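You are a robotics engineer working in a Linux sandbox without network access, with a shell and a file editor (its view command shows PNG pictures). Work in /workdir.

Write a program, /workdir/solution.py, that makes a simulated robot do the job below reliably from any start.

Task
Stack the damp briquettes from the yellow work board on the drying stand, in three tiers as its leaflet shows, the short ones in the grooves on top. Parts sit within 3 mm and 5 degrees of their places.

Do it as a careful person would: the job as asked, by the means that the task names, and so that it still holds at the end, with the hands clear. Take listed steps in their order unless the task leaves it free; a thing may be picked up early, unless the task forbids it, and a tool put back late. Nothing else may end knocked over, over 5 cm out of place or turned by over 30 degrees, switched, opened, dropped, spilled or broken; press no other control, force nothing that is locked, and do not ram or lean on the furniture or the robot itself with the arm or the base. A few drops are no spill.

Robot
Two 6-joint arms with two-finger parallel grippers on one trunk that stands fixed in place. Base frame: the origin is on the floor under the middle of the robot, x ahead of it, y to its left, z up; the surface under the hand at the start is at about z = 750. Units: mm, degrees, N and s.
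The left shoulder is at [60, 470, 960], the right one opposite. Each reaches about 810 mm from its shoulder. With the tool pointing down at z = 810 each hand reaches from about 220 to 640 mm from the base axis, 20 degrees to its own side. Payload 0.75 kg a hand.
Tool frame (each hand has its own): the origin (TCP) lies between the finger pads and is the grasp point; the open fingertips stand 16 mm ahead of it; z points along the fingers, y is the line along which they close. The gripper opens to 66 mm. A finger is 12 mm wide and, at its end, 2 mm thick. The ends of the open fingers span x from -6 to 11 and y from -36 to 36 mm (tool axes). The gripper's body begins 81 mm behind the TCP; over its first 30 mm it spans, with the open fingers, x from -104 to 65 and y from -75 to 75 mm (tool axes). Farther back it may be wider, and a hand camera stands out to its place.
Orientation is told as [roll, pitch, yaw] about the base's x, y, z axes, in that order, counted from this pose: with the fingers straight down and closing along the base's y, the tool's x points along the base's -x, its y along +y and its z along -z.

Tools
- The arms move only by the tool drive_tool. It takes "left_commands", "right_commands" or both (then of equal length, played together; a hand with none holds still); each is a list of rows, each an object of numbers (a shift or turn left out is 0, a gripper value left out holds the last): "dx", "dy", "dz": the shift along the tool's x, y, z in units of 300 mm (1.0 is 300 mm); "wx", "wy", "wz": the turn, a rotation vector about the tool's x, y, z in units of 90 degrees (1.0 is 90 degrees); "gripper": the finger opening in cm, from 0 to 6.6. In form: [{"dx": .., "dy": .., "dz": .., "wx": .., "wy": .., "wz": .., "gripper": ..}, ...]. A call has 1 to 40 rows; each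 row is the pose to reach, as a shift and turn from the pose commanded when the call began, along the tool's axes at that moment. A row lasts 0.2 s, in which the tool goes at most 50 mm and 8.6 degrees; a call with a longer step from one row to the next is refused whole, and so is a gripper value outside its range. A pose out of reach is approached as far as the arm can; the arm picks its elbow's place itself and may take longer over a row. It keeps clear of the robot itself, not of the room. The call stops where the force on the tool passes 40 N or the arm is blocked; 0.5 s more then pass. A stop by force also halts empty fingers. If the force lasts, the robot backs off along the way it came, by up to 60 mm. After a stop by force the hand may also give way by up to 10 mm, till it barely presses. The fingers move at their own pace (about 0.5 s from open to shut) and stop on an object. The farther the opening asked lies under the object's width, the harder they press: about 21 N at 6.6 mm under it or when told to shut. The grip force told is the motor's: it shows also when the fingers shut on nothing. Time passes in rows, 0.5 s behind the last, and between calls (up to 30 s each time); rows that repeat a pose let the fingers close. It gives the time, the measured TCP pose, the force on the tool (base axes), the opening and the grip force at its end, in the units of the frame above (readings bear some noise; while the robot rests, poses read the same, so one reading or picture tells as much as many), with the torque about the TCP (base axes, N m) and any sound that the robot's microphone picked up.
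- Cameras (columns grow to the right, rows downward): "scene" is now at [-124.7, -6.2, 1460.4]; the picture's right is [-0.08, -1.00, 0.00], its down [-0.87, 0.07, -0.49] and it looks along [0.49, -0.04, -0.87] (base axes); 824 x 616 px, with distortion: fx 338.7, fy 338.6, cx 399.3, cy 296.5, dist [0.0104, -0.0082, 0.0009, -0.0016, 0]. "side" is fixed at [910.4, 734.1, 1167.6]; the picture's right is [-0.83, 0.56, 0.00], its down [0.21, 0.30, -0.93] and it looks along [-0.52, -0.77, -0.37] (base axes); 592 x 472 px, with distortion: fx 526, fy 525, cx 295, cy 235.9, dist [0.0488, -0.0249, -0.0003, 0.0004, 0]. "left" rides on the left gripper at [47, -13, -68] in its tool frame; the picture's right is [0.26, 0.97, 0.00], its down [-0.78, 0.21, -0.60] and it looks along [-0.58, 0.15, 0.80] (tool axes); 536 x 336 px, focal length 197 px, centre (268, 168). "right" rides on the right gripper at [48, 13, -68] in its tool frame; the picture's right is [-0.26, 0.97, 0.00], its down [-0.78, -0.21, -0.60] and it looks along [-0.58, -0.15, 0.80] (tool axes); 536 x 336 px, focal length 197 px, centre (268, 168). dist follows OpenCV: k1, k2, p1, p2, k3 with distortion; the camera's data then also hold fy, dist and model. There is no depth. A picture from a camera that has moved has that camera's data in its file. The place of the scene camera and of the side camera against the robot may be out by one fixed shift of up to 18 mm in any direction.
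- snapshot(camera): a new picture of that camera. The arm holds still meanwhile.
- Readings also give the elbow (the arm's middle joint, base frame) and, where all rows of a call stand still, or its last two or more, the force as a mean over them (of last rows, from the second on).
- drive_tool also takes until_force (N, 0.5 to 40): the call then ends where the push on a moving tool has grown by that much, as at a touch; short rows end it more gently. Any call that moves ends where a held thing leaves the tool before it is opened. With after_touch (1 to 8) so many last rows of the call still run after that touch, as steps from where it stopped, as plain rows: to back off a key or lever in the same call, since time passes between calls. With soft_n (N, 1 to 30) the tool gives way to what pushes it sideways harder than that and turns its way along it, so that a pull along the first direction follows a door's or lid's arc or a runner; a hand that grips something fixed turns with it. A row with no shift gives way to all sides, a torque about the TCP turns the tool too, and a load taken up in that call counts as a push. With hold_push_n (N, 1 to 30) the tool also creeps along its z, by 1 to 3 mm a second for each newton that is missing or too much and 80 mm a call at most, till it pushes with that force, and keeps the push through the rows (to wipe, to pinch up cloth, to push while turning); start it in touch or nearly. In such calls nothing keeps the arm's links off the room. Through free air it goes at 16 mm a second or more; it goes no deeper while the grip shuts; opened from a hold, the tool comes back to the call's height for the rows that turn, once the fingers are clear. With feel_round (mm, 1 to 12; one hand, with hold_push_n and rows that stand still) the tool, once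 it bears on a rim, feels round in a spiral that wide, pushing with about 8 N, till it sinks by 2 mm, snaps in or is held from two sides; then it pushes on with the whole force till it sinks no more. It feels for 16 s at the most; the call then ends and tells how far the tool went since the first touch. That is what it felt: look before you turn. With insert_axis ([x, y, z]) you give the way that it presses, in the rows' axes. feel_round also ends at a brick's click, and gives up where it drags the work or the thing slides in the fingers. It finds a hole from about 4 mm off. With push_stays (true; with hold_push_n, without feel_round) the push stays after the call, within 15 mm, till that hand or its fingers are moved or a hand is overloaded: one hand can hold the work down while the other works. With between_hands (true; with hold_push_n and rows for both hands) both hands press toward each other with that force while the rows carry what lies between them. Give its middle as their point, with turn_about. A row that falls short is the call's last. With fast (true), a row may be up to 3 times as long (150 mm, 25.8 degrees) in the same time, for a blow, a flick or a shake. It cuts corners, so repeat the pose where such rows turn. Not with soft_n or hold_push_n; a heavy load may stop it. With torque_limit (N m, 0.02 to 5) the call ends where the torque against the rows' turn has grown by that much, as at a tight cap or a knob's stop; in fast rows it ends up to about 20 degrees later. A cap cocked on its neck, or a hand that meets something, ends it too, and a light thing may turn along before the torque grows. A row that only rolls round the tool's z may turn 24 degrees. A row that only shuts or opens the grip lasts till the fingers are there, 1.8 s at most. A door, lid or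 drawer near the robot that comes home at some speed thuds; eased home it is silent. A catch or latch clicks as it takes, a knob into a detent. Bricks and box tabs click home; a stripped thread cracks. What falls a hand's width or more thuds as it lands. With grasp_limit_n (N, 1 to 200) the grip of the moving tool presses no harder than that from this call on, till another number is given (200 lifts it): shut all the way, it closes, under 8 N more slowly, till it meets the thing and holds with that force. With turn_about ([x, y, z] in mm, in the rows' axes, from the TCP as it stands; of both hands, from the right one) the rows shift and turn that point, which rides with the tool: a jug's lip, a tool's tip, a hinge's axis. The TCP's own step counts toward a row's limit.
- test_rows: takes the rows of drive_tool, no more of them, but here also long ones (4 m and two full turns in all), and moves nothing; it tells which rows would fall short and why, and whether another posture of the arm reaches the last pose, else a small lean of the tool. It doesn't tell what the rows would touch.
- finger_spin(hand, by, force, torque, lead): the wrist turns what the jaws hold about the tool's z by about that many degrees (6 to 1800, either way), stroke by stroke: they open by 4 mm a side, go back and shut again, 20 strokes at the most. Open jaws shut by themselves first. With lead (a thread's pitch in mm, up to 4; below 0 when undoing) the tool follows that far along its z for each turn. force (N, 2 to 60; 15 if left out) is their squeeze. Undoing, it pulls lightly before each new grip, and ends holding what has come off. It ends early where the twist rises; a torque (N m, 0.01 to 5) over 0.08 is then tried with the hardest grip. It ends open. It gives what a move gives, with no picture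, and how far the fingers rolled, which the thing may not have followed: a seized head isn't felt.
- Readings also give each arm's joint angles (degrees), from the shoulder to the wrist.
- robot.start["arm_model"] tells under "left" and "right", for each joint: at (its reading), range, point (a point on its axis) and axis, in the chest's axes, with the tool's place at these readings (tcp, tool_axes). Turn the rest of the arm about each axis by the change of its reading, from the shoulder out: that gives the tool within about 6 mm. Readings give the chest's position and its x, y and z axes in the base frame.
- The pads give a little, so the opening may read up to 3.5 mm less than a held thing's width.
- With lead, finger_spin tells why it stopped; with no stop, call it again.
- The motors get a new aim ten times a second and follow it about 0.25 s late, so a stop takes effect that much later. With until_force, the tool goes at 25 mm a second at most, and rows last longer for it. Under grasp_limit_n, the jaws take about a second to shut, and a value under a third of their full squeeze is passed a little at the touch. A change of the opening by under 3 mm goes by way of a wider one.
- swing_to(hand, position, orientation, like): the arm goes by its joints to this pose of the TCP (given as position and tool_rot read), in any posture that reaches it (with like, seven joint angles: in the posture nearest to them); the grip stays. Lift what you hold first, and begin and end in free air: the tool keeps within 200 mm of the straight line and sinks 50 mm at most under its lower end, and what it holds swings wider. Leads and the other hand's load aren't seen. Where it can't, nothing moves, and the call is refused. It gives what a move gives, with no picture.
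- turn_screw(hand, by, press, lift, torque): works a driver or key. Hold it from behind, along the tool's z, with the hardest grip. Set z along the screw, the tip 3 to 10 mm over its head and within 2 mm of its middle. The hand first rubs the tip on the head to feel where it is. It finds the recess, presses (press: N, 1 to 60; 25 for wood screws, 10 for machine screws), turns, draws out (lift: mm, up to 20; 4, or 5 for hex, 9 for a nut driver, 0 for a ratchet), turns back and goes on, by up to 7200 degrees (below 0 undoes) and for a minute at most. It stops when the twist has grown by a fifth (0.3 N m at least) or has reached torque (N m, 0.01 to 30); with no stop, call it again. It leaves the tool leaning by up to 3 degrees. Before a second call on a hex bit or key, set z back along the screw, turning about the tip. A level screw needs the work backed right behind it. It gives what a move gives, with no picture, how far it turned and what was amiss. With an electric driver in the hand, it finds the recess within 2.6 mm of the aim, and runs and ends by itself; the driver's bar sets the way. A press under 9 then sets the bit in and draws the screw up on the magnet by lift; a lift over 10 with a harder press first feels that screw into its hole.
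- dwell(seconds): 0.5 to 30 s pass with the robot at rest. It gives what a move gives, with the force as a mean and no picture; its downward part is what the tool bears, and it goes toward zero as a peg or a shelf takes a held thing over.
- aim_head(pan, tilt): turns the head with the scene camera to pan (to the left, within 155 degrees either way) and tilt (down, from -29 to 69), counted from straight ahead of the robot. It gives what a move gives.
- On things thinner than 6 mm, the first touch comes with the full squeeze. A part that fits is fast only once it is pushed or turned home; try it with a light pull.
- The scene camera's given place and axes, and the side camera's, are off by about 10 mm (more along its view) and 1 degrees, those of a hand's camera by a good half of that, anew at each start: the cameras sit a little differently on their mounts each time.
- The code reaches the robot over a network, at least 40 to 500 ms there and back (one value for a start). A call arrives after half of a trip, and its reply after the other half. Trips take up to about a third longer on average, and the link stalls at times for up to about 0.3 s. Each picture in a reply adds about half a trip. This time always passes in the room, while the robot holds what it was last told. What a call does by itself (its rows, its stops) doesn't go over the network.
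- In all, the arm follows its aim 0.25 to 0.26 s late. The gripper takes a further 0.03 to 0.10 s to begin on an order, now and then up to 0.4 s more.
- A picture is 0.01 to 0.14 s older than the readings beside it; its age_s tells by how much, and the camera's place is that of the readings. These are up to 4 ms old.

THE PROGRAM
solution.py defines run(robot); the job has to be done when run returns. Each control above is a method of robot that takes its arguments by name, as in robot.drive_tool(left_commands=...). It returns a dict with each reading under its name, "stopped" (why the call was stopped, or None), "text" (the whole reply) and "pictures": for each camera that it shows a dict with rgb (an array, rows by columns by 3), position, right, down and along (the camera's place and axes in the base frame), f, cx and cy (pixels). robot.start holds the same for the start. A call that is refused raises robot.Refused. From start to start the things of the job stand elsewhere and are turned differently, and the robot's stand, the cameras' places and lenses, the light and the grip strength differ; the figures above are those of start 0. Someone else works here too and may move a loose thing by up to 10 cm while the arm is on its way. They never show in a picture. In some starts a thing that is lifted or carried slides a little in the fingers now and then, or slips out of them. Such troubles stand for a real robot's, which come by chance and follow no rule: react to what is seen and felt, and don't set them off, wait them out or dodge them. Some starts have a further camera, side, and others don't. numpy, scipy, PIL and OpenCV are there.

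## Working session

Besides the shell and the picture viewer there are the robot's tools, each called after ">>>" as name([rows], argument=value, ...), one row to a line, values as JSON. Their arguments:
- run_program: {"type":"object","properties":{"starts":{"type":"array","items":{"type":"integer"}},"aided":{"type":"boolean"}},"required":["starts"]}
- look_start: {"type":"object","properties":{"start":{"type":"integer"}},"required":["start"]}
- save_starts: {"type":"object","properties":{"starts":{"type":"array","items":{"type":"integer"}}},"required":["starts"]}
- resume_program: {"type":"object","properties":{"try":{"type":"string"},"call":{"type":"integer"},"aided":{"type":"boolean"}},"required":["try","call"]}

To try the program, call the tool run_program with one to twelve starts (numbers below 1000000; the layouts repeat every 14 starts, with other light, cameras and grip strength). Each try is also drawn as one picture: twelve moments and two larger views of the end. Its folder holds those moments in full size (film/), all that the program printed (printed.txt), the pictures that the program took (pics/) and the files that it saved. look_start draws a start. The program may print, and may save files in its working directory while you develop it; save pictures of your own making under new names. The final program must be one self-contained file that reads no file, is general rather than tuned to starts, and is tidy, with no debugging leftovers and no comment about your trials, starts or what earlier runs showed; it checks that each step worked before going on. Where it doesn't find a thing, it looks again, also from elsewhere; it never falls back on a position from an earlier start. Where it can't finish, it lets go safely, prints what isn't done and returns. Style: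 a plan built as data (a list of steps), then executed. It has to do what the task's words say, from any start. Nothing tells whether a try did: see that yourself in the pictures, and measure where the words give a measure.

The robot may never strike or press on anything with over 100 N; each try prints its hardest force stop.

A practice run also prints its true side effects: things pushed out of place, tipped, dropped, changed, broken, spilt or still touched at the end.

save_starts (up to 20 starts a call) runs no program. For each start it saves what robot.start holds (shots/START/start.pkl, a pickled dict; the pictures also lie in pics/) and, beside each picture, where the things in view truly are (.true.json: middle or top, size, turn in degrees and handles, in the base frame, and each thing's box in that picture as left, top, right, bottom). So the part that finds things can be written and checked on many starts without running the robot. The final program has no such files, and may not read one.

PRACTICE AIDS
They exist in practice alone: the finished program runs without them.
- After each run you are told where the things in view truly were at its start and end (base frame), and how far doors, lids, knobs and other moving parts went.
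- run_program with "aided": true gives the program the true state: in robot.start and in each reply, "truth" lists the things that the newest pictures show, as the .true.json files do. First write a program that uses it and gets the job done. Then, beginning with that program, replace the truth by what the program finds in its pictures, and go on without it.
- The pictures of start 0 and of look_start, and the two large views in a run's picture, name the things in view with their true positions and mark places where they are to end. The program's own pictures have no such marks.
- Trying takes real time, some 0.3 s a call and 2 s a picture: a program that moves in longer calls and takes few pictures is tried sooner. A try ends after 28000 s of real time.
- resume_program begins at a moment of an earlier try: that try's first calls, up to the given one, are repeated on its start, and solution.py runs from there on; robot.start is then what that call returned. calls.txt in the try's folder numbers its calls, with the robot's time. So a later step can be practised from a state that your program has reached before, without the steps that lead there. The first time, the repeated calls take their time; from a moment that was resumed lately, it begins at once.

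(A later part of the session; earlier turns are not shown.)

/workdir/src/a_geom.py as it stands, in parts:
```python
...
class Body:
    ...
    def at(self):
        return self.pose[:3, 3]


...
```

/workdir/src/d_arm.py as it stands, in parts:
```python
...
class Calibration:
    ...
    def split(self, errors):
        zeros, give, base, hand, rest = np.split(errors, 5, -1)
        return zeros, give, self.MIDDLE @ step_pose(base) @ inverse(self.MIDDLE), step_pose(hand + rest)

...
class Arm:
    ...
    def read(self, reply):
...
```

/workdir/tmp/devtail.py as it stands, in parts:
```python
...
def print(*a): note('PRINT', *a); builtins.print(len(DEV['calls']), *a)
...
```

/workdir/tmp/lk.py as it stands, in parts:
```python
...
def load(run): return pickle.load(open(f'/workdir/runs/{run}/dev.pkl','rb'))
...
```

View /workdir/tmp/m1.png

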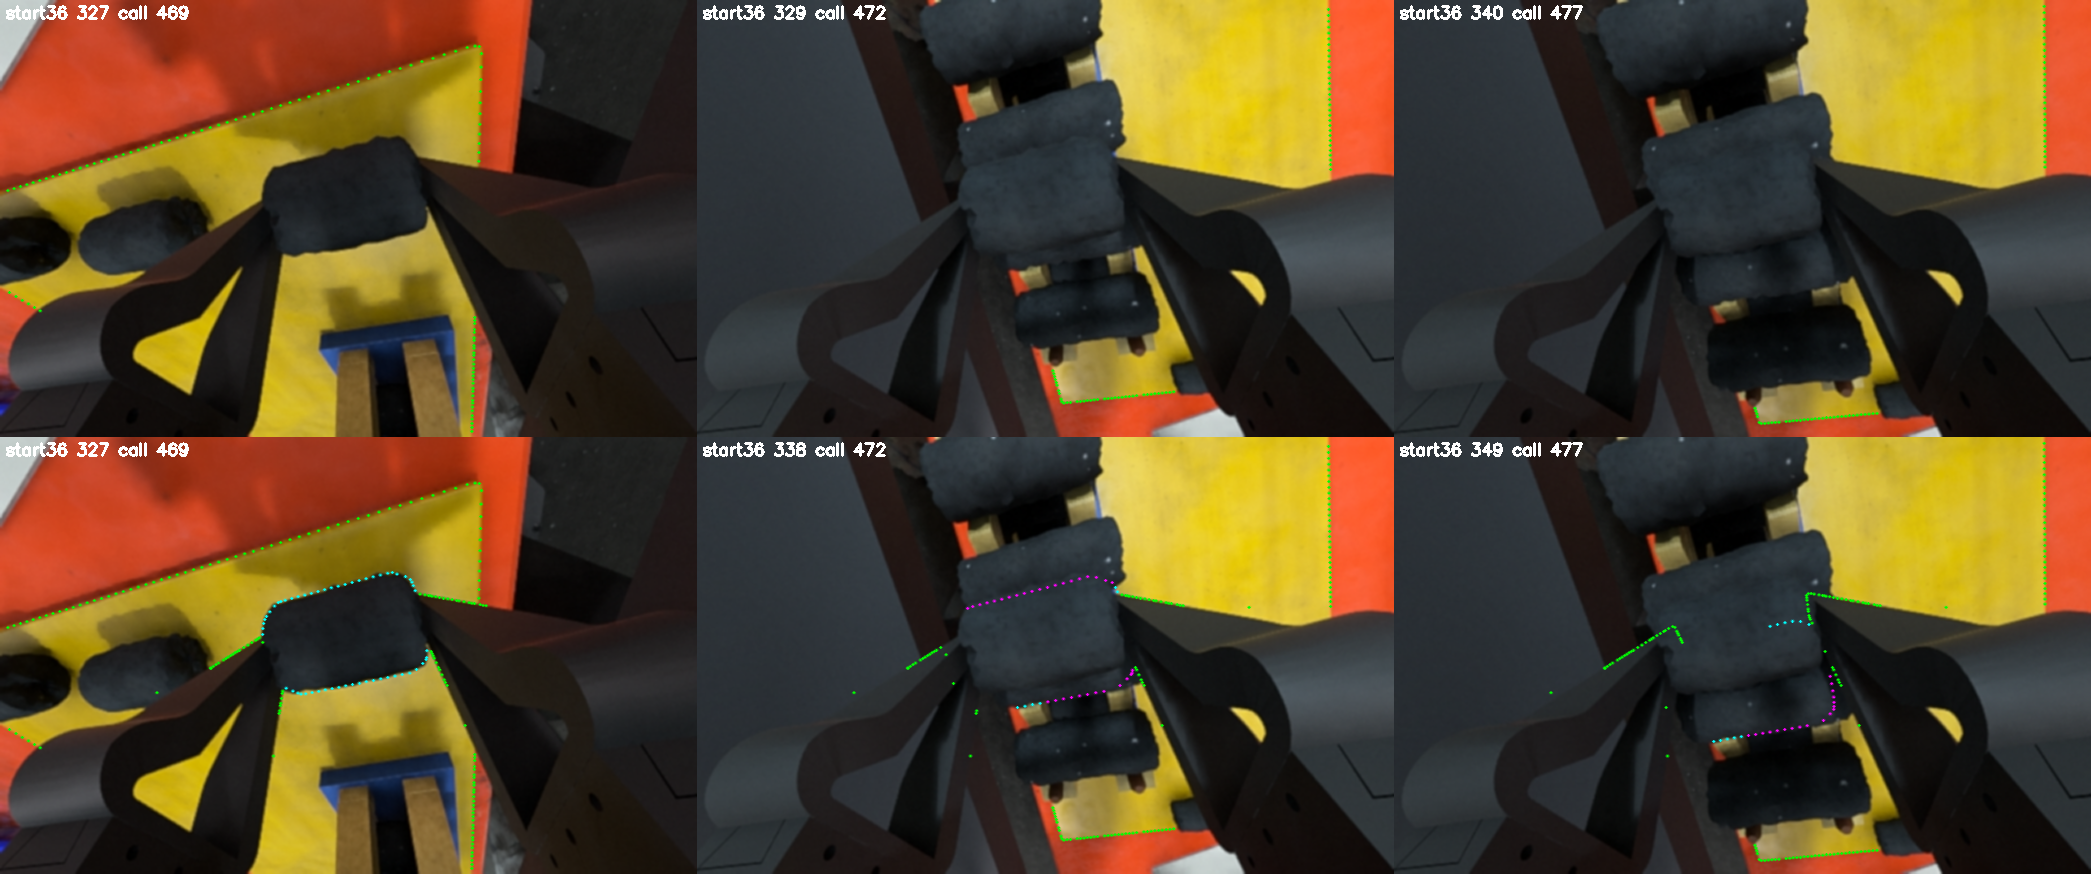

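```bash
cd /workdir/tmp && cat > q3.py <<'E'
import sys,glob,re,numpy as np
for r in sorted(glob.glob('../runs/%s*'%sys.argv[1])):
    prev=None; out=[]
    for l in open(r+'/log.txt'):
        w=l.split()
        if w[2]=='TAKE': prev=None; what=w[4]
        if w[2]=='inhand':
            k=w.index('|'); p=np.array(w[k+1:k+4],float); a=np.array(w[k+5:k+8],float)
            if prev is not None and (np.linalg.norm(p-prev[0])>1.8 or np.degrees(np.linalg.norm(a-prev[1]))>2.5): out.append('%s %s %s d %s rot %.0f'%(w[0],what,w[3],(p-prev[0]).round(1),np.degrees(np.linalg.norm(a-prev[1]))))
            prev=(p,a)
    print(r[8:]); print('   '+'\n   '.join(out))
E
python3 q3.py 011; python3 - <<'E'
import pickle
D=pickle.load(open('/workdir/runs/011_start28/dev.pkl','rb'))
for i in (100,101,102): print(D['calls'][i][0], str(D['calls'][i][2].get('truth'))[:700])
E
```

```text
011_start28
   144 rail 84/85 d [ 0.  -0.2  4. ] rot 0
   208 long 83/76 d [0.1 0.1 2.3] rot 0
   286 rail 63/74 d [-5.6  1.1  3.1] rot 3
   522 short 67/17 d [ 8.3  0.1 -2.6] rot 0
   527 short 92/20 d [-7.2 -0.1  2.6] rot 0
011_start29
   579 short 57/20 d [ 4.6 -0.1 -2.7] rot 0
   584 short 77/23 d [-3.3  0.  -0.1] rot 0
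011_start31
   385 rail 53/91 d [18.4  0.1  3.7] rot 23
   390 rail 50/64 d [-25.5  -0.6  -8.5] rot 29
   398 rail 53/45 d [-23.    0.  -23.4] rot 32
   402 rail 45/56 d [11.7  0.4 -4.3] rot 2
011_start32
   259 long 86/68 d [-0.6  0.   2.2] rot 1
   282 long 69/65 d [0.  0.  0.2] rot 4
   359 rail 90/166 d [ 1.5 -1.  -0.5] rot 3
   411 long 69/48 d [-0.1  0.1  9.3] rot 0
   465 long 66/85 d [0.6 0.1 5.4] rot 2
   511 long 60/83 d [0.7 0.1 2.7] rot 1
011_start33
   33 long 95/81 d [ 0.  -0.   4.8] rot 1
drive_tool [{'name': 'long damp briquette', 'centre': [319.0, 190.0, 804.0], 'size': [85.0, 35.0, 35.0], 'yaw': 1.0, 'tilt': 0, 'foot_top_z': [787.0, 822.0]}, {'name': 'long damp briquette', 'centre': [319.0, 83.0, 804.0], 'size': [85.0, 35.0, 35.0], 'yaw': -179.0, 'tilt': 0, 'foot_top_z': [787.0, 822.0]}, {'name': 'long damp briquette', 'centre': [317.0, 137.0, 804.0], 'size': [85.0, 35.0, 35.0], 'yaw': 0.0, 'tilt': 0, 'foot_top_z': [787.0, 822.0]}, {'name': 'long damp briquette', 'centre': [442.0, 329.0, 776.0], 'size': [85.0, 35.0, 35.0], 'yaw': -91.0, 'tilt': 0, 'foot_top_z': [759.0, 794.0]}, {'name': 'notched rail', 'centre': [423.0, 109.0, 794.0], 'size': [268.0, 26.0, 71.0], 'yaw': -90.0, 'tilt'
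snapshot [{'name': 'long damp briquette', 'centre': [319.0, 190.0, 804.0], 'size': [85.0, 35.0, 35.0], 'yaw': 1.0, 'tilt': 0, 'foot_top_z': [787.0, 822.0]}, {'name': 'long damp briquette', 'centre': [319.0, 83.0, 804.0], 'size': [85.0, 35.0, 35.0], 'yaw': -179.0, 'tilt': 0, 'foot_top_z': [787.0, 822.0]}, {'name': 'long damp briquette', 'centre': [317.0, 137.0, 804.0], 'size': [85.0, 35.0, 35.0], 'yaw': 0.0, 'tilt': 0, 'foot_top_z': [787.0, 822.0]}, {'name': 'long damp briquette', 'centre': [442.0, 329.0, 776.0], 'size': [85.0, 35.0, 35.0], 'yaw': -91.0, 'tilt': 0, 'foot_top_z': [759.0, 794.0]}, {'name': 'notched rail', 'centre': [423.0, 109.0, 794.0], 'size': [268.0, 26.0, 71.0], 'yaw': -90.0, 'tilt'
drive_tool [{'name': 'long damp briquette', 'centre': [319.0, 190.0, 804.0], 'size': [85.0, 35.0, 35.0], 'yaw': 1.0, 'tilt': 0, 'foot_top_z': [787.0, 822.0]}, {'name': 'long damp briquette', 'centre': [319.0, 83.0, 804.0], 'size': [85.0, 35.0, 35.0], 'yaw': -179.0, 'tilt': 0, 'foot_top_z': [787.0, 822.0]}, {'name': 'long damp briquette', 'centre': [317.0, 137.0, 804.0], 'size': [85.0, 35.0, 35.0], 'yaw': 0.0, 'tilt': 0, 'foot_top_z': [787.0, 822.0]}, {'name': 'long damp briquette', 'centre': [442.0, 329.0, 776.0], 'size': [85.0, 35.0, 35.0], 'yaw': -91.0, 'tilt': 0, 'foot_top_z': [759.0, 794.0]}, {'name': 'notched rail', 'centre': [423.0, 109.0, 794.0], 'size': [268.0, 26.0, 71.0], 'yaw': -90.0, 'tilt'Traceback (most recent call last):
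  File "/workdir/tmp/q3.py", line 6, in <module>
    if w[2]=='TAKE': prev=None; what=w[4]
       ~^^^
IndexError: list index out of range
```

```bash
cd /workdir/tmp && cat > tr.py <<'E'
import sys,glob,pickle,numpy as np
ST={0:(319,109),1:(369,109),2:(319,59),3:(319,159),4:(419,59),5:(319,59),6:(319,59),8:(319,59),13:(319,59),7:(319,109),10:(319,109),9:(319,9),11:(319,159),12:(369,59)}
def truth(D,call,start):
    sx,sy=ST[start%14]; out=[]
    for t in D['calls'][call-1][2]['truth']:
        c=t['centre']; out.append((t['name'][:4],np.array([sy-c[1],c[0]-sx,c[2]-759-(35.4 if 'rail' in t['name'] else 0)]),t['yaw'],t['tilt']))
    return out
if __name__=='__main__':
  for r in sorted(glob.glob('../runs/%s*'%sys.argv[1])):
    D=pickle.load(open(r+'/dev.pkl','rb')); start=int(r.split('start')[1]); prev=None; print('==',r[8:]); errs=[]
    for l in open(r+'/log.txt'):
        w=l.split()
        if len(w)<3: continue
        if w[2]=='TAKE': prev=None; what=w[4]; arm=w[3]
        if w[2]=='inhand':
            k=w.index('|'); p=np.array(w[k+1:k+4],float); a=np.array(w[k+5:k+8],float); at=np.array(w[5:8],float)
            e=np.zeros(3)*np.nan
            if what!='short':
                t=min(truth(D,int(w[0]),start),key=lambda t:np.linalg.norm(t[1]-at)); e=at-t[1]
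                if np.abs(at[:2]).max()<100: errs.append(e)
            jump=prev is not None and (np.linalg.norm(p-prev[0])>1.8 or np.degrees(np.linalg.norm(a-prev[1]))>2.5)
            if jump or (np.abs(e).max()>2.6 and np.abs(at[:2]).max()<100): print('  ',w[0],arm,what,w[3],'at',at,'err',e.round(1),('JUMP %s rot %.0f'%((p-prev[0]).round(1),np.degrees(np.linalg.norm(a-prev[1]))) if jump else ''))
            prev=(p,a)
    errs=np.array(errs); print('   median err',np.median(errs,0).round(1),'mad',np.median(np.abs(errs-np.median(errs,0)),0).round(1))
E
python3 tr.py 011 | cut -c1-150
```

```text
== 011_start28
   144 left rail 84/85 at [ 1.4 27.3 73.6] err [ 0.4 -0.7  1. ] JUMP [ 0.  -0.2  4. ] rot 0
   208 right long 83/76 at [ 80.1  -3.7 124.7] err [0.1 0.3 0.7] JUMP [0.1 0.1 2.3] rot 0
   286 right rail 63/74 at [84.8 97.9 -3.4] err [ 3.8  1.9 -5. ] JUMP [-5.6  1.1  3.1] rot 3
   522 right short 67/17 at [ -6.6  -0.  212. ] err [nan nan nan] JUMP [ 8.3  0.1 -2.6] rot 0
   527 right short 92/20 at [  2.4  -1.6 180.3] err [nan nan nan] JUMP [-7.2 -0.1  2.6] rot 0
   median err [-0.2  0.2  0.3] mad [0.6 0.4 0.4]
== 011_start29
   579 right short 57/20 at [ 52.3   0.3 213.8] err [nan nan nan] JUMP [ 4.6 -0.1 -2.7] rot 0
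   584 right short 77/23 at [ 55.6  -0.2 180.6] err [nan nan nan] JUMP [-3.3  0.  -0.1] rot 0
   median err [-0.1  0.3  0.1] mad [0.4 0.3 0.3]
== 011_start31
   331 left rail 91/91 at [-1.000e-01  7.100e+01  2.811e+02] err [3.9 6.  1.5] 
   348 left rail 91/78 at [ 13.4  41.6 158.5] err [ 3.4  4.6 -0.1] 
   385 left rail 53/91 at [71.  27.8 98.1] err [-20.   17.8  -3.5] JUMP [18.4  0.1  3.7] rot 23
   390 left rail 50/64 at [29.3 10.1 87. ] err [ 21.3   0.1 -19.6] JUMP [-25.5  -0.6  -8.5] rot 29
   394 left rail 43/68 at [  7.6  33.  102.6] err [ -1.4   5.  -25. ] 
   398 left rail 53/45 at [ 34.8  29.  110.8] err [ 24.8   1.  -17.8] JUMP [-23.    0.  -23.4] rot 32
   402 left rail 45/56 at [ 25.7  25.9 142.9] err [ -0.3   9.9 -11.7] JUMP [11.7  0.4 -4.3] rot 2
   median err [0.2 0.7 0.1] mad [0.5 0.5 0.5]
== 011_start32
   259 left long 86/68 at [-23.3   0.5 131.6] err [-0.3  0.5 -0.4] JUMP [-0.6  0.   2.2] rot 1
   282 left long 69/65 at [-78.8   0.5 133.6] err [ 0.2 -0.5 -0.4] JUMP [0.  0.  0.2] rot 4
   359 left rail 90/166 at [-204.4   95.7   31. ] err [ 0.6 -1.3 -0.6] JUMP [ 1.5 -1.  -0.5] rot 3
   411 right long 69/48 at [ 76.6   2.  179.2] err [-0.4 -1.   0.2] JUMP [-0.1  0.1  9.3] rot 0
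   465 right long 66/85 at [198.2 -55.3  44.7] err [-0.8 -1.3 -0.3] JUMP [0.6 0.1 5.4] rot 2
   511 right long 60/83 at [201.2 -58.   43.3] err [-0.8 -1.   1.3] JUMP [0.7 0.1 2.7] rot 1
   median err [-0.3 -0.1  0.1] mad [0.3 0.4 0.4]
== 011_start33
   33 left long 95/81 at [-81.8  -0.1  70.1] err [ 0.2 -0.1  1.1] JUMP [ 0.  -0.   4.8] rot 1
   median err [0.1 0.4 0.2] mad [0.3 0.4 0.5]
== 011_start35
   380 left rail 84/116 at [ -5.3  59.6 243. ] err [3.7 7.6 0.4] 
   385 left rail 88/112 at [ -7.4  -2.8 121.2] err [-1.4 -4.8 -1.4] 
   389 left rail 76/116 at [-28.   35.2 106.2] err [ 2.  -1.8 -1.4] JUMP [-4.   0.1 -3.1] rot 6
   407 left rail 75/123 at [-0.2 30.  99.2] err [-0.2  2.  -0.4] JUMP [ 2.1  0.3 -0.5] rot 1
   median err [0.3 0.4 0.2] mad [0.4 0.3 0.7]
== 011_start36
   472 right short 67/16 at [1.04e+01 1.00e-01 2.02e+02] err [nan nan nan] JUMP [-10.5   0.    1.5] rot 0
   477 right short 49/20 at [  7.7   0.7 194.9] err [nan nan nan] JUMP [ -2.   -0.1 -14.1] rot 0
   481 right short 58/15 at [  2.9   1.1 199.5] err [nan nan nan] JUMP [ 1.7  0.  -8.8] rot 0
   median err [0.1 0.1 0.2] mad [0.3 0.4 0.5]
== 011_start37
   76 left long 90/81 at [-27.6  -2.7  69.7] err [-0.6  0.3  0.7] JUMP [ 0.1 -0.   4.4] rot 1
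   373 left long 80/60 at [-26.6  -0.6 158.6] err [-0.6 -1.6  1.6] JUMP [ 1.1 -0.1  2.2] rot 1
   median err [-0.3  0.2  0.3] mad [0.3 0.2 0.4]
== 011_start38
   55 left long 88/66 at [-28.4   0.9  75. ] err [0.6 0.9 2. ] JUMP [0.4 0.  0.9] rot 3
   240 left long 79/52 at [-26.7  -0.6 133. ] err [ 0.3 -0.6  0. ] JUMP [ 1.4 -0.1 -1.3] rot 1
   287 left long 74/21 at [-27.2   1.  132.3] err [-0.2  1.   0.3] JUMP [ 1.9  0.  -0.4] rot 0
   346 left rail 90/101 at [ -7.4  54.5 249.1] err [4.6 6.5 0.5] 
   383 left rail 71/95 at [ 23.5  30.8 105.4] err [ 3.5 11.8  0.8] JUMP [1.3 0.1 1.9] rot 2
   387 left rail 75/107 at [-26.6  49.1 129.3] err [4.4 8.1 1.7] JUMP [-1.5  0.4 -2.1] rot 3
   391 left rail 70/105 at [1.000e-01 2.750e+01 1.001e+02] err [3.1 0.5 0.5] 
   412 left rail 75/71 at [-460.  -129.1  308. ] err [26.  21.9 35.4] JUMP [-24.5  -0.5  -8.7] rot 23
   median err [0.2 0.2 0.2] mad [0.4 0.4 0.4]
== 011_start41
   502 right short 52/20 at [  3.2  -2.  213.1] err [nan nan nan] JUMP [ 0.4  0.1 -6.6] rot 0
   544 left short 70/33 at [  0.9  -0.6 185.4] err [nan nan nan] JUMP [-0.8 -0.1 -3.6] rot 0
   547 left short 71/26 at [ -0.9  -0.2 179.1] err [nan nan nan] JUMP [ 1.3 -0.1  3.4] rot 0
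   554 left short 79/33 at [  0.7  -0.5 186. ] err [nan nan nan] JUMP [-0.5 -0.2 -3.3] rot 0
   558 left short 65/26 at [ -0.5   0.8 179.3] err [nan nan nan] JUMP [0.4 0.1 2.7] rot 0
   median err [-0.2  0.  -0.1] mad [0.4 0.3 0.6]
```

```bash
cd /workdir/tmp && cat > q4.py <<'E'
from tr import *
for r in sorted(glob.glob('../runs/%s*'%sys.argv[1])):
    D=pickle.load(open(r+'/dev.pkl','rb')); start=int(r.split('start')[1]); L=open(r+'/log.txt').read().split('\n')
    for i,l in enumerate(L):
        if 'PRINT' in l and sys.argv[2] in l:
            c=int(l.split()[0]); print('==',r[8:],l[:100])
            put=[x for x in L[:i] if ' PUT ' in x or ' TAKE ' in x][-1]; print('  ',put[:140])
            for x in [x for x in L[:i] if 'fit#' in x][-int(sys.argv[3]):]: print('  ',x[:200])
            ih=[x for x in L[:i] if 'inhand' in x][-1]; at=np.array(ih.split()[5:8],float); print('  ',ih[:90])
            t=min(truth(D,c,start),key=lambda t:np.linalg.norm(t[1]-at)); print('   truth',t)
            K=[K for K in D['looks'] if K['call']<=c and K['doubt'] is not None][-1]; S=[b[2] for b in K['bodies'] if b[0]=='stand'][0]
            P=min([np.linalg.inv(S)@b[2] for b in K['bodies'] if 'briq' in b[0]],key=lambda P:np.linalg.norm(P[:3,3]-at)); print('   est',P[:3,3].round(1),P[:3,0].round(3))
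E
python3 q4.py 011 "does not sit" 1
```

```text
== 011_start31 244 438 PRINT second tier: the long briquette does not sit in its place
   233 421 PUT right long  315 84 860 hd 0 place z 0.30 0.20 -0.93 grip 2.6 0.2 4.1 q 69 56 49 -14 56 79
   244 438   fit#152 step 0.0 -0.2 -0.0 -0.0 0.0 0.0 | st98/60 bo86/50 RA94/128 RA95/106 LO89/19 LO93/14 lo93/77 lo96/47 lo100/14 LO96/49 LO84/19 LO100/19 0.5s
   241 434    inhand 77/48 at 80.7 -0.1 102.9 | 3.9 -0.1 4.0 axis -0.960 0.001 0.282 up -0.28
   truth ('long', array([ 79.,   0., 102.]), 0.0, 5)
   est [ 78.5  -0.4 101.6] [0.006 1.    0.004]
== 011_start32 198 374 PRINT second tier: the long briquette does not sit in its place
   190 361 PUT left long  413 135 861 hd -0 place z -0.01 -0.00 -1.00 grip 4.1 -0.0 3.7 q -43 44 70 -0 65 -39
   198 374   fit#124 step -0.2 0.0 -0.1 0.0 -0.0 0.0 | st99/78 bo98/41 RA94/127 RA90/142 lo87/86 LO95/22 LO91/32 LO88/17 0.5s
   195 370    inhand 81/66 at -81.4 -0.6 103.5 | 3.1 0.2 4.0 axis -1.000 -0.007 0.005 up -0.0
   truth ('long', array([-81.,  -3., 101.]), -179.0, 0)
   est [-81.6  -3.3 101.8] [-0.003  1.    -0.015]
== 011_start35 113 224 PRINT first tier: the long briquette does not sit in its place
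   103 208 PUT right long  309 46 804 hd 1 place z -0.01 0.21 -0.98 grip 3.9 0.1 4.3 q 59 57 57 7 58 52
   113 224   fit#73 step 0.0 0.3 0.1 -0.1 0.0 0.0 | st97/170 bo89/9 ra88/121 ra96/81 ra95/98 LO57/30 LO87/18 LO78/9 lo98/81 lo83/84 0.5s
   110 219    inhand 80/75 at 80.7 -0.5 48.1 | 3.8 -0.0 4.3 axis -1.000 -0.009 -0.012 up 0.01
   truth ('long', array([78.,  0., 46.]), -180.0, 4)
   est [78.6 -0.2 46.3] [ 0.003  1.    -0.023]
== 011_start37 252 492 PRINT second tier: the long briquette does not sit in its place
   242 475 PUT right long  323 -19 861 hd 0 place z -0.01 -0.00 -1.00 grip 3.4 -0.1 8.5 q 60 52 55 -2 75 60
   252 492   fit#163 step 0.1 0.2 -0.0 -0.0 0.0 -0.0 | st95/47 bo100/64 RA98/67 RA90/52 LO57/14 lo90/70 LO100/9 LO100/9 LO84/26 LO97/45 LO96/24 0.5s
   249 488    inhand 89/71 at 27.6 0.3 103.4 | 3.2 -0.0 8.6 axis -1.000 0.007 -0.017 up 0.02 
   truth ('long', array([ 30.,   0., 102.]), 180.0, 5)
   est [ 30.    0.  102.2] [0.004 1.    0.013]
== 011_start37 432 847 PRINT third tier: the long briquette does not sit in its place
   422 828 PUT right long  323 -19 917 hd 0 place z 0.50 0.00 -0.87 grip 25.5 0.1 9.4 q 74 39 71 -35 66 -93
   432 847   fit#270 step 0.3 -0.3 0.1 -0.1 0.1 0.0 | st97/27 bo82/65 RA98/71 RA92/9 RA95/62 LO94/61 LO82/39 LO93/68 lo90/60 0.7s
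   429 842    inhand 88/58 at 27.6 0.3 159.7 | 17.1 -0.2 21.2 axis -0.853 -0.002 -0.522 up 0.
   truth ('long', array([ 28.,  -3., 157.]), -177.0, 31)
   est [ 27.8  -2.3 158.5] [ 0.058 -0.998  0.025]
== 011_start38 111 196 PRINT first tier: the long briquette does not sit in its place
   97 181 PUT right long  329 32 804 hd -0 place z 0.00 0.21 -0.98 grip 3.3 -0.0 3.4 q 59 57 57 10 58 56
   111 196   fit#73 step -0.3 0.1 0.1 -0.0 -0.1 -0.0 | st94/132 bo100/15 ra91/122 ra98/76 ra95/61 LO78/11 LO80/30 lo85/82 lo100/21 0.5s
   108 192    inhand 78/64 at 80.4 0.3 48.2 | 3.3 0.1 2.9 axis -1.000 -0.002 0.010 up -0.01 -
   truth ('long', array([78.,  0., 46.]), 180.0, 5)
   est [78.3 -0.3 46.7] [ 0.011  1.    -0.009]
== 011_start38 246 417 PRINT second tier: the long briquette does not sit in its place
   238 405 PUT left long  330 140 861 hd -0 place z 0.01 -0.00 -1.00 grip 3.3 -0.1 7.3 q -52 32 88 1 59 -57
   246 417   fit#161 step 0.0 0.0 -0.0 -0.0 0.0 0.0 | st94/56 bo100/41 RA96/96 RA93/107 LO56/18 LO100/13 LO100/12 LO79/34 LO88/57 lo89/66 0.5s
   243 413    inhand 82/67 at -27.4 0.6 104.0 | 4.7 -0.1 6.3 axis -1.000 -0.006 -0.014 up 0.0
   truth ('long', array([-29.,   1., 102.]), 1.0, 2)
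   est [-29.    1.5 100.9] [-0.005  1.    -0.017]
== 011_start41 459 850 PRINT third tier: the long briquette does not sit in its place
   450 835 PUT left long  334 157 917 hd 0 place z -0.26 -0.00 -0.97 grip 3.3 -0.2 4.3 q -46 34 76 -14 79 -40
   459 850   fit#302 step -0.1 0.1 0.1 0.0 0.0 -0.0 | st85/13 bo100/84 RA92/70 RA83/9 RA93/48 LO87/23 LO100/29 lo89/94 LO87/23 0.6s
   456 846    inhand 88/76 at -81.2 0.4 159.8 | 1.9 0.1 5.0 axis -0.967 -0.001 -0.255 up 0.25
   truth ('long', array([-78.,   0., 157.]), -180.0, 29)
   est [-7.86e+01  1.00e-01  1.56e+02] [0.003 1.    0.   ]
== 011_start41 524 953 PRINT middle groove: the short briquette does not sit in its place
   499 919 PUT right short 334 76 939 hd 0 place z -0.00 0.41 -0.91 grip -0.1 4.5 5.8 q 59 45 55 13 61 145
   524 953   fit#396 step -0.1 -0.1 -0.1 0.1 -0.0 -0.0 | st100/26 bo100/74 RA91/42 RA93/51 LO99/38 LO100/8 LO99/28 LO88/11 LO98/52 sh79/29 0.6s
   521 949    inhand 60/20 at 0.1 0.4 181.0 | 4.5 -0.0 1.5 axis 0.002 -1.000 -0.001 up 0.00 0
   truth ('long', array([-29.,   2., 158.]), 0.0, 34)
   est [-1.000e-01  5.200e+00  1.787e+02] [-0.016 -1.     0.026]
```

```bash
cd /workdir/tmp && cat > q5.py <<'E'
from tr import *
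rows=[]
for r in sorted(glob.glob('../runs/%s*'%sys.argv[1])):
    D=pickle.load(open(r+'/dev.pkl','rb')); start=int(r.split('start')[1]); L=open(r+'/log.txt').read().split('\n')
    for i,l in enumerate(L):
        w=l.split()
        if len(w)>3 and w[2]=='PUT': put=w
        if len(w)>3 and w[2]=='grip' and not w[3].startswith('(0') and put[4]=='long' and 'place' in put:
            c=int(w[0]); ih=[x for x in L[:i] if 'inhand' in x][-1].split(); at=np.array(ih[5:8],float)
            if abs(int(ih[0])-c)>1: continue
            nom=np.array([np.round((at[0]-27)/54)*54+27,0,np.round((at[2]-45.5)/56)*56+45.5])
            ts=[min(truth(D,k,start),key=lambda t:np.linalg.norm(t[1]-at)) for k in (c-1,c,c+1,c+2,min(c+6,len(D['calls'])))]
            k=put.index('z')
            print(start,c,put[3][0],'z',*put[k+1:k+3],'g',put[k+5],put[k+7],'est',(at-nom).round(1),'x:',[int(t[1][0]-nom[0]) for t in ts],'y:',[int(t[1][1]) for t in ts[::2]],'z',[float(t[1][2]-nom[2]) for t in ts[:2]],'tilt',[t[3] for t in ts[:4]])
            rows.append([t[1][0]-nom[0] for t in ts])
rows=np.array(rows); 
for k in range(5): print(k,np.bincount(np.abs(rows[:,k]).astype(int)))
E
python3 q5.py 011 > o1.txt; tail -5 o1.txt; head -50 o1.txt
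```

```text
0 [64 48  1]
1 [39 46 22  6]
2 [39 48 20  6]
3 [39 48 20  6]
4 [39 48 20  6]
28 37 l z -0.24 -0.00 g 4.3 3.2 est [0.4 0.2 3. ] x: [0, 0, 0, 0, 0] y: [0, 0, 0] z [3.5, -0.5] tilt [1, 0, 0, 0]
28 58 l z 0.04 0.00 g 2.6 3.4 est [-0.2 -1.   1.6] x: [0, -1, -1, -1, -1] y: [-2, -2, -2] z [1.5, -0.5] tilt [4, 0, 0, 0]
28 78 l z 0.00 0.00 g 4.8 4.3 est [-0.2 -0.3  2.3] x: [-1, -1, -1, -1, -1] y: [-1, 0, 0] z [1.5, -0.5] tilt [1, 0, 0, 0]
28 100 l z 0.01 0.00 g 3.1 4.0 est [0.2 0.1 1.8] x: [0, 0, 0, 0, 0] y: [0, -1, -1] z [1.5, -0.5] tilt [1, 0, 0, 0]
28 172 l z 0.03 0.00 g 3.6 5.3 est [0.1 0.2 2.3] x: [0, 0, 0, 0, 0] y: [-1, -1, -1] z [2.5, -0.5] tilt [1, 0, 0, 0]
28 191 l z 0.01 0.00 g 2.0 2.0 est [-0.5 -0.3  2.5] x: [-1, 0, 0, 0, 0] y: [-1, -1, -1] z [2.5, -0.5] tilt [2, 0, 0, 0]
28 214 r z -0.00 0.21 g 3.7 5.0 est [0.4 0.1 1.8] x: [1, -2, -2, -2, -2] y: [0, 0, 0] z [1.5, 0.5] tilt [12, 4, 4, 4]
28 237 r z 0.26 0.20 g 0.9 13.2 est [ 0.6 -0.2  3.1] x: [1, -2, -1, -1, -1] y: [0, 0, 0] z [2.5, 0.5] tilt [12, 4, 2, 2]
28 378 r z 0.28 0.20 g 2.7 5.4 est [-0.1  0.1  2.2] x: [1, -1, -1, -1, -1] y: [0, 0, 0] z [1.5, 0.5] tilt [11, 5, 5, 5]
28 424 l z -0.47 0.00 g 5.6 2.4 est [0.9 0.4 3.1] x: [1, 1, 1, 1, 1] y: [1, 2, 2] z [3.5, -0.5] tilt [2, 0, 0, 0]
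28 451 r z 0.50 0.35 g 7.4 6.7 est [-0.5 -0.6  1.6] x: [0, -1, -1, -1, -1] y: [0, 1, 1] z [0.5, 0.5] tilt [13, 12, 12, 12]
28 504 l z -0.25 -0.00 g 7.0 6.1 est [-0.2  0.6  3.9] x: [0, -1, -1, -1, -1] y: [0, 0, 0] z [4.5, 0.5] tilt [7, 3, 3, 3]
29 42 l z 0.01 -0.00 g 2.5 5.6 est [-0.9 -0.8  2.5] x: [-1, -1, -1, -1, -1] y: [-1, 1, 1] z [1.5, -0.5] tilt [0, 0, 0, 0]
29 65 l z 0.00 -0.00 g 4.1 4.3 est [0.7 0.3 1.2] x: [1, 1, 1, 1, 1] y: [0, 0, 0] z [0.5, -0.5] tilt [1, 0, 0, 0]
29 89 l z 0.02 -0.00 g 4.1 5.0 est [-0.3 -0.4  2.5] x: [0, 0, 0, 0, 0] y: [-1, -1, -1] z [1.5, -0.5] tilt [3, 0, 0, 0]
29 116 l z 0.00 -0.00 g 1.0 2.6 est [-0.1  0.8  2.3] x: [0, 0, 0, 0, 0] y: [1, 1, 1] z [2.5, -0.5] tilt [1, 0, 0, 0]
29 208 l z 0.02 -0.00 g 2.4 4.9 est [-0.6  0.4  1.3] x: [0, -1, -1, -1, -1] y: [0, -1, -1] z [1.5, -0.5] tilt [2, 0, 0, 0]
29 230 l z 0.01 -0.00 g 4.9 3.1 est [ 0.3 -0.5  3. ] x: [0, 0, 0, 0, 0] y: [-1, -1, -1] z [2.5, -0.5] tilt [1, 0, 0, 0]
29 255 r z 0.25 0.20 g 3.3 5.9 est [ 0.8 -0.3  2.2] x: [1, -2, -2, -2, -2] y: [-1, -1, -1] z [2.5, 0.5] tilt [12, 3, 1, 1]
29 321 l z 0.29 -0.00 g 2.6 10.7 est [0.6 0.7 2.2] x: [0, 1, 1, 1, 1] y: [0, 1, 1] z [1.5, -0.5] tilt [30, 30, 30, 30]
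29 397 r z 0.26 0.20 g 2.5 5.0 est [-0.4 -0.1  2.6] x: [0, -2, -2, -2, -2] y: [0, -1, -1] z [2.5, 0.5] tilt [12, 6, 6, 6]
29 457 l z -0.49 0.00 g 5.2 1.3 est [ 0.2 -0.7  2.4] x: [0, 0, 0, 0, 0] y: [0, 0, 0] z [1.5, -0.5] tilt [2, 0, 0, 0]
29 483 r z 0.25 0.53 g 1.2 14.5 est [ 0.3 -0.3  3.4] x: [1, 1, 1, 1, 1] y: [0, 0, 0] z [3.5, -0.5] tilt [58, 60, 60, 60]
29 532 l z 0.28 -0.00 g 1.2 9.5 est [-0.5  0.5  3.8] x: [0, 0, 0, 0, 0] y: [1, 1, 1] z [3.5, -0.5] tilt [1, 0, 0, 0]
31 38 l z -0.26 -0.00 g 4.9 2.5 est [0.6 1.  2.2] x: [1, 1, 1, 1, 1] y: [1, 1, 1] z [0.5, -0.5] tilt [1, 0, 0, 0]
31 58 l z 0.01 0.00 g 4.8 4.8 est [-0.4  0.4  2.5] x: [0, 1, 1, 1, 1] y: [0, 1, 1] z [1.5, -0.5] tilt [1, 0, 0, 0]
31 80 l z 0.00 0.00 g 3.4 4.3 est [ 0.4 -0.1  2.9] x: [0, 0, 0, 0, 0] y: [-1, -1, -1] z [2.5, -0.5] tilt [1, 0, 0, 0]
31 104 l z 0.02 0.00 g 3.5 3.9 est [0.9 0.7 2.5] x: [0, 1, 1, 1, 1] y: [0, 1, 1] z [1.5, -0.5] tilt [1, 0, 0, 0]
31 191 l z -0.49 -0.00 g 6.1 1.7 est [ 0.  -0.2  2. ] x: [0, 0, 0, 0, 0] y: [2, 2, 2] z [0.5, -0.5] tilt [0, 0, 0, 0]
31 219 l z 0.01 0.00 g 1.8 -0.1 est [-0.1  0.5  1.6] x: [0, 0, 0, 0, 0] y: [0, 0, 0] z [1.5, -0.5] tilt [1, 0, 0, 0]
31 242 r z 0.30 0.20 g 2.6 4.1 est [-0.3 -0.1  1.4] x: [0, -2, -2, -2, -2] y: [0, 0, 0] z [1.5, 0.5] tilt [12, 5, 5, 5]
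31 265 l z 0.01 0.00 g 3.5 5.0 est [ 0.4 -0.9  1.6] x: [0, -2, -2, -2, -2] y: [-2, -2, -2] z [1.5, -0.5] tilt [5, 0, 0, 0]
31 289 r z 0.25 0.20 g 5.4 3.5 est [0.5 0.1 1.3] x: [0, -2, -2, -2, -2] y: [0, 0, 0] z [0.5, 0.5] tilt [12, 4, 4, 4]
32 49 l z -0.01 -0.00 g 4.4 4.0 est [-0.5  0.   2.3] x: [0, 0, 0, 0, 0] y: [0, 0, 0] z [1.5, -0.5] tilt [1, 0, 0, 0]
32 75 l z 0.02 -0.00 g 2.4 4.4 est [-0.5  0.4  1.6] x: [0, 0, 0, 0, 0] y: [-1, 0, 0] z [1.5, -0.5] tilt [2, 0, 0, 0]
32 98 r z 0.02 0.21 g 3.2 5.0 est [ 0.4 -0.   2. ] x: [0, -3, -3, -3, -3] y: [0, 0, 0] z [1.5, 0.5] tilt [12, 4, 4, 4]
32 121 l z 0.02 -0.21 g 2.1 8.3 est [-0.2  0.6  3.3] x: [0, 2, 2, 2, 2] y: [0, 0, 0] z [3.5, 0.5] tilt [12, 4, 4, 4]
32 196 l z -0.01 -0.00 g 4.1 3.7 est [-0.4 -0.6  2. ] x: [0, 0, 0, 0, 0] y: [-1, -3, -3] z [2.5, -0.5] tilt [1, 0, 0, 0]
32 218 l z 0.02 -0.21 g 2.7 4.9 est [-0.1  0.5  1.6] x: [0, 2, 2, 2, 2] y: [0, 0, 0] z [1.5, 0.5] tilt [11, 3, 3, 3]
32 241 r z 0.26 0.20 g 3.3 6.0 est [-0.5  0.6  3.1] x: [-1, -2, -2, -2, -2] y: [0, 1, 1] z [2.5, 0.5] tilt [12, 6, 6, 6]
32 263 l z -0.23 -0.20 g 4.7 2.7 est [-0.5  0.1  2.6] x: [0, 3, 3, 3, 3] y: [0, 0, 0] z [2.5, 0.5] tilt [12, 3, 3, 3]
32 295 l z 0.26 0.00 g 5.8 5.5 est [0.5 0.2 3. ] x: [1, 2, 2, 2, 2] y: [1, 0, 0] z [3.5, -0.5] tilt [6, 0, 0, 0]
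32 415 r z 0.26 0.20 g 4.6 4.1 est [0.4 0.4 3.7] x: [1, -1, -1, -1, -1] y: [2, 1, 1] z [3.5, 0.5] tilt [12, 4, 4, 4]
33 41 l z -0.01 0.00 g 3.8 4.0 est [-0.1  0.2  2.6] x: [0, 0, 0, 0, 0] y: [0, 0, 0] z [1.5, -0.5] tilt [0, 0, 0, 0]
33 63 r z 0.01 -0.00 g 4.0 5.8 est [0.9 0.1 1. ] x: [1, 1, 1, 1, 1] y: [0, 0, 0] z [0.5, -0.5] tilt [1, 0, 0, 0]
33 85 l z 0.02 -0.00 g 3.3 4.1 est [ 0.9 -0.4  3.1] x: [1, 1, 1, 1, 1] y: [-1, -2, -2] z [2.5, -0.5] tilt [2, 0, 0, 0]
33 106 l z 0.03 -0.00 g 3.0 4.9 est [ 0.6 -0.2  1.9] x: [1, 1, 1, 1, 1] y: [-1, -1, -1] z [1.5, -0.5] tilt [3, 0, 0, 0]
33 179 l z -0.01 0.00 g 3.4 4.1 est [-0.1  0.5  2.6] x: [0, 0, 0, 0, 0] y: [0, -1, -1] z [2.5, -0.5] tilt [0, 0, 0, 0]
33 205 r z -0.02 0.00 g 4.9 4.9 est [ 0.5 -0.2  2.3] x: [0, 1, 1, 1, 1] y: [0, -1, -1] z [2.5, -0.5] tilt [2, 0, 0, 0]
33 228 l z 0.02 -0.00 g 4.4 3.5 est [-0.1 -0.4  2.6] x: [0, 0, 0, 0, 0] y: [-1, -1, -1] z [2.5, -0.5] tilt [1, 0, 0, 0]
```

```bash
cd /workdir/tmp && cat > q6.py <<'E'
from tr import *
for r in sorted(glob.glob('../runs/%s*'%sys.argv[1])):
    D=pickle.load(open(r+'/dev.pkl','rb')); start=int(r.split('start')[1]); L=open(r+'/log.txt').read().split('\n'); first=False
    for i,l in enumerate(L):
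        w=l.split()
        if len(w)>3 and w[2]=='TAKE': tk=w; first=True
        if len(w)>3 and w[2]=='grip' and w[3].startswith('(0'): width=w[5]; gc=int(w[0])
        if len(w)>3 and w[2]=='inhand' and first and tk[4]=='long':
            first=False; k=tk.index('z'); z=np.array(tk[k+1:k+4],float); hd=np.radians(float(tk[tk.index('hd')+1])); side=z@[-np.sin(hd),np.cos(hd),0]; roll=np.degrees(np.arctan2(side,-z[2]))
            at=np.array(w[5:8],float); ts=[min(truth(D,k,start),key=lambda t:np.linalg.norm(t[1][:2]-at[:2])) for k in (gc-1,gc,int(w[0]))]
            if abs(roll)>3: print(start,w[0],'roll %.0f'%roll,'width',width,'tilt',[t[3] for t in ts])
E
python3 q6.py 011 | awk '{printf "%s | ", $0; if(NR%2==0) print ""}'; echo; python3 q4.py 011 "what was expected" 2 | grep -v "truth\|est \|inhand" | cut -c1-170
```

```text
28 438 roll -12 width 35.3 tilt [0, 0, 1] | 28 465 roll 12 width 35.3 tilt [0, 0, 2] | 
28 495 roll -12 width 34.6 tilt [0, 2, 1] | 29 313 roll -24 width 34.2 tilt [2, 6, 7] | 
29 471 roll -24 width 34.7 tilt [0, 0, 3] | 29 498 roll 12 width 35.2 tilt [0, 1, 2] | 
32 279 roll 12 width 34.4 tilt [0, 3, 2] | 32 430 roll 12 width 35.1 tilt [0, 2, 1] | 
33 345 roll -12 width 35.0 tilt [0, 1, 1] | 33 372 roll 12 width 35.0 tilt [0, 0, 1] | 
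33 395 roll -24 width 34.7 tilt [0, 1, 2] | 35 128 roll 12 width 34.3 tilt [4, 4, 4] | 
36 378 roll 12 width 35.1 tilt [0, 0, 1] | 36 398 roll -12 width 35.1 tilt [0, 0, 0] | 
36 426 roll -12 width 35.1 tilt [0, 0, 0] | 36 448 roll -12 width 35.1 tilt [30, 30, 30] | 
37 242 roll -12 width 35.3 tilt [0, 0, 1] | 37 267 roll -12 width 34.8 tilt [0, 0, 4] | 
37 390 roll -12 width 35.0 tilt [0, 0, 1] | 37 415 roll 33 width 34.6 tilt [0, 0, 2] | 
38 125 roll 12 width 34.0 tilt [5, 5, 5] | 38 238 roll -12 width 34.8 tilt [0, 1, 2] | 
38 259 roll 12 width 33.2 tilt [2, 2, 3] | 41 381 roll -12 width 35.1 tilt [0, 2, 4] | 
41 428 roll -11 width 34.4 tilt [8, 8, 9] | 41 472 roll -12 width 34.0 tilt [29, 29, 29] | 

== 011_start28 467 935 PRINT third tier: the right hand's picture does not show what was expected
   465 926 PUT right long  475 -22 776 hd 60  z -0.05 0.32 -0.95 grip 1.3 0.1 11.2 q 45 68 41 15 61 -19
   467 935   fit#352 step 0.2 0.3 -0.3 -0.1 -0.0 -0.1 | st50/76 bo100/35 LO96/18 LO92/16 0.2s
   467 935   fit#353 step 0.2 0.3 -0.3 -0.1 -0.1 -0.1 | st51/77 bo100/36 LO96/18 LO92/17 0.3s
== 011_start29 151 280 PRINT first pair of rails: the left hand's picture does not show what was expected
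   148 272 TAKE left rail 512 98 759 hd -90  z 0.00 -0.26 -0.97 grip 4.4 0.0 53.9 q -34 63 46 -13 65 -119
   151 280   fit#92 step 0.1 0.1 -0.1 0.0 0.1 -0.0 | st95/168 bo0/25 ra93/83 RA93/41 ra96/94 ra85/109 LO61/72 LO40/10 LO73/71 lo100/50 LO94/34 0.6s
   151 280   fit#93 step -0.1 0.1 -0.2 0.0 0.1 -0.1 | st95/170 bo0/24 ra93/83 RA93/41 ra95/93 ra85/108 LO62/71 LO40/10 LO73/71 lo100/50 LO94/34 0.7s
== 011_start29 277 496 PRINT second tier: the right hand's picture does not show what was expected
   270 485 PUT right long  360 71 860 hd -0 place z 0.25 0.20 -0.95 grip 1.2 0.1 13.8 q 62 63 34 -6 66 65
   277 496   fit#170 step 0.1 -0.2 -0.1 0.0 0.0 -0.0 | st88/40 bo0/24 RA95/71 ra85/44 RA94/17 LO71/14 lo94/18 LO84/39 LO73/15 LO87/20 LO94/31 0.3s
   277 496   fit#171 step 0.1 -0.3 -0.0 0.1 0.0 0.0 | st88/40 bo0/24 RA96/73 ra87/44 RA100/18 LO71/14 lo95/21 LO85/39 LO100/15 LO84/20 LO94/32 0.5s
== 011_start29 288 524 PRINT second tier: the right hand's picture does not show what was expected
   280 506 PUT right long  360 71 860 hd -0 place z 0.25 0.20 -0.95 grip 1.3 0.1 13.7 q 62 63 34 -6 66 65
   288 524   fit#176 step -0.0 -0.0 -0.1 0.0 -0.0 -0.1 | st95/60 bo0/24 RA95/72 ra86/45 RA98/18 LO87/15 lo100/20 LO82/41 LO92/13 LO69/17 LO97/29 0.3s
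   288 524   fit#177 step -0.0 -0.1 0.0 0.1 -0.1 -0.1 | st96/59 bo0/24 RA97/71 ra86/45 RA98/18 LO81/16 lo100/18 LO81/40 LO92/12 LO77/19 LO93/28 0.6s
== 011_start29 422 787 PRINT third tier: the right hand's picture does not show what was expected
   413 764 PUT right long  361 125 917 hd -0 place z 0.51 0.35 -0.79 grip 7.8 0.1 5.5 q 69 62 33 -23 55 -96
   422 787   fit#270 step -0.0 -0.2 -0.2 0.0 0.0 -0.0 | st81/7 bo14/29 RA89/122 RA81/17 LO73/11 LO94/7 0.4s
   422 787   fit#271 step -0.0 -0.3 -0.3 -0.0 0.1 -0.0 | st75/7 bo13/31 RA89/123 RA100/7 RA84/18 LO69/12 LO69/7 0.6s
== 011_start31 356 635 PRINT second pair of rails: the left hand's picture does not show what was expected
   327 594 PUT left rail 343 165 843 hd -90 place z -0.00 0.50 -0.87 grip 3.7 -0.0 53.3 q -57 47 63 19 95 37
   356 635   fit#214 step 0.1 0.1 -0.1 0.0 0.0 0.0 | st0/12 bo100/44 RA89/11 RA14/23 LO33/12 LO98/24 LO35/21 0.3s
   356 635   fit#215 step -0.3 -1.5 0.8 -0.3 0.0 0.1 | st0/12 bo100/43 RA90/12 RA3/23 LO88/28 LO95/22 LO22/23 0.5s
== 011_start32 459 889 PRINT third tier: the right hand's picture does not show what was expected
   451 869 PUT right long  413 81 917 hd -0 place z 0.51 0.18 -0.84 grip 7.8 0.1 3.4 q 65 66 24 -27 69 -111
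   459 889   fit#416 step -0.4 -0.1 0.2 -0.0 0.0 -0.0 | bo16/38 RA89/11 RA87/148 LO76/11 LO73/9 0.3s
   459 889   fit#417 step -0.8 -0.4 0.5 -0.1 0.1 0.0 | bo16/38 RA87/9 RA87/149 LO90/11 LO88/8 0.7s
== 011_start32 494 973 PRINT third tier: the right hand's picture does not show what was expected
   486 954 PUT right long  413 81 917 hd -0 place z 0.52 0.35 -0.78 grip 7.7 -0.0 4.7 q 63 56 45 -27 48 -102
   494 973   fit#482 step 0.0 -0.2 -0.3 -0.0 -0.0 -0.0 | st95/8 bo17/36 RA91/13 RA90/105 LO64/12 LO88/8 0.4s
   494 973   fit#483 step 0.1 -0.3 -0.4 -0.1 -0.0 -0.0 | st95/8 bo17/36 RA91/13 RA89/106 RA100/7 LO64/12 LO88/8 0.6s
== 011_start32 505 1003 PRINT third tier: the right hand's picture does not show what was expected
   497 983 PUT right long  413 81 917 hd -0 place z 0.49 0.35 -0.80 grip 6.3 0.1 4.3 q 63 56 43 -23 49 -104
   505 1003   fit#488 step -0.0 -0.1 -0.1 0.0 -0.0 -0.0 | st100/7 bo16/32 RA87/12 RA86/112 RA100/7 LO59/13 0.4s
   505 1003   fit#489 step -0.1 -0.1 -0.2 -0.0 -0.0 -0.0 | bo16/32 RA85/13 RA87/110 RA100/7 LO59/13 0.7s
== 011_start32 526 1064 PRINT third tier: the left hand's picture does not show what was expected
   521 1043 TAKE left long  358 -151 775 hd -30  z 0.62 -0.36 -0.70 grip -0.8 0.0 6.2 q -72 75 38 48 38 -69
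   526 1064   fit#534 step 0.1 -0.0 -0.4 0.0 0.0 0.0 | st41/88 bo36/55 RA100/8 lo85/54 sh85/13 sh100/23 0.2s
   526 1064   fit#535 step 0.3 -0.2 -0.8 0.1 0.0 0.1 | st39/88 bo40/55 RA100/8 LO100/13 lo89/55 sh85/13 sh100/22 0.3s
== 011_start35 215 399 PRINT second tier: the right hand's picture does not show what was expected
   210 386 TAKE right long  434 -93 776 hd -89  z -0.00 0.00 -1.00 grip 3.8 0.0 5.0 q 43 59 58 -1 65 -49
   215 399   fit#132 step -0.1 0.1 0.1 0.0 -0.1 -0.0 | st52/62 bo100/18 ra97/81 LO100/14 lo83/12 lo89/35 lo84/95 lo60/43 sh94/64 0.3s
   215 399   fit#133 step -0.1 0.1 0.3 0.1 -0.2 -0.1 | st53/61 bo100/18 ra95/78 LO100/14 lo83/12 lo91/35 lo84/96 lo60/43 sh94/63 0.4s
== 011_start35 240 454 PRINT second tier: the right hand's picture does not show what was expected
   237 445 TAKE right long  434 -94 776 hd -89  z -0.00 0.00 -1.00 grip 3.8 0.0 5.0 q 42 59 59 -0 65 130
   240 454   fit#151 step -0.8 -0.0 0.0 -0.0 -0.0 0.0 | st0/10 bo100/50 lo99/82 lo96/75 lo91/85 lo100/24 sh98/55 sh98/43 0.2s
   240 454   fit#152 step -1.2 -0.0 0.1 -0.0 0.0 0.0 | st0/9 bo100/52 lo99/81 lo96/73 lo92/84 lo100/25 sh98/55 sh98/43 0.2s
== 011_start35 339 656 PRINT second pair of rails: the left hand's picture does not show what was expected
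   336 648 TAKE left rail 508 130 759 hd -89  z 0.01 -0.26 -0.97 grip 4.4 0.0 53.9 q -34 60 51 -14 60 -120
   339 656   fit#215 step -0.1 -0.3 -0.2 0.1 -0.1 -0.0 | st97/166 bo0/19 ra69/82 ra90/114 RA93/71 LO96/26 LO86/28 LO77/26 LO71/9 LO90/30 LO96/26 0.6s
   339 656   fit#216 step -0.1 -0.4 -0.4 0.1 -0.1 -0.0 | st97/164 bo0/20 ra71/89 ra90/113 RA94/71 LO96/26 LO86/28 LO80/25 LO74/10 LO90/30 LO96/26 0.7s
== 011_start37 419 818 PRINT third tier: the right hand's picture does not show what was expected
   415 805 PUT right long  323 -19 917 hd 0 place z 0.50 0.00 -0.87 grip 25.5 0.1 9.4 q 74 39 71 -35 66 -93
   419 818   fit#262 step -1.2 -0.6 -0.0 0.0 -0.2 0.1 | bo8/24 RA100/48 RA89/7 RA93/81 LO89/9 LO99/31 LO86/41 LO93/55 0.5s
   419 818   fit#263 step -1.2 -0.6 -0.0 0.0 -0.2 0.2 | bo8/24 RA100/48 RA94/7 RA93/82 LO89/9 LO99/31 LO86/42 LO93/54 0.6s
```

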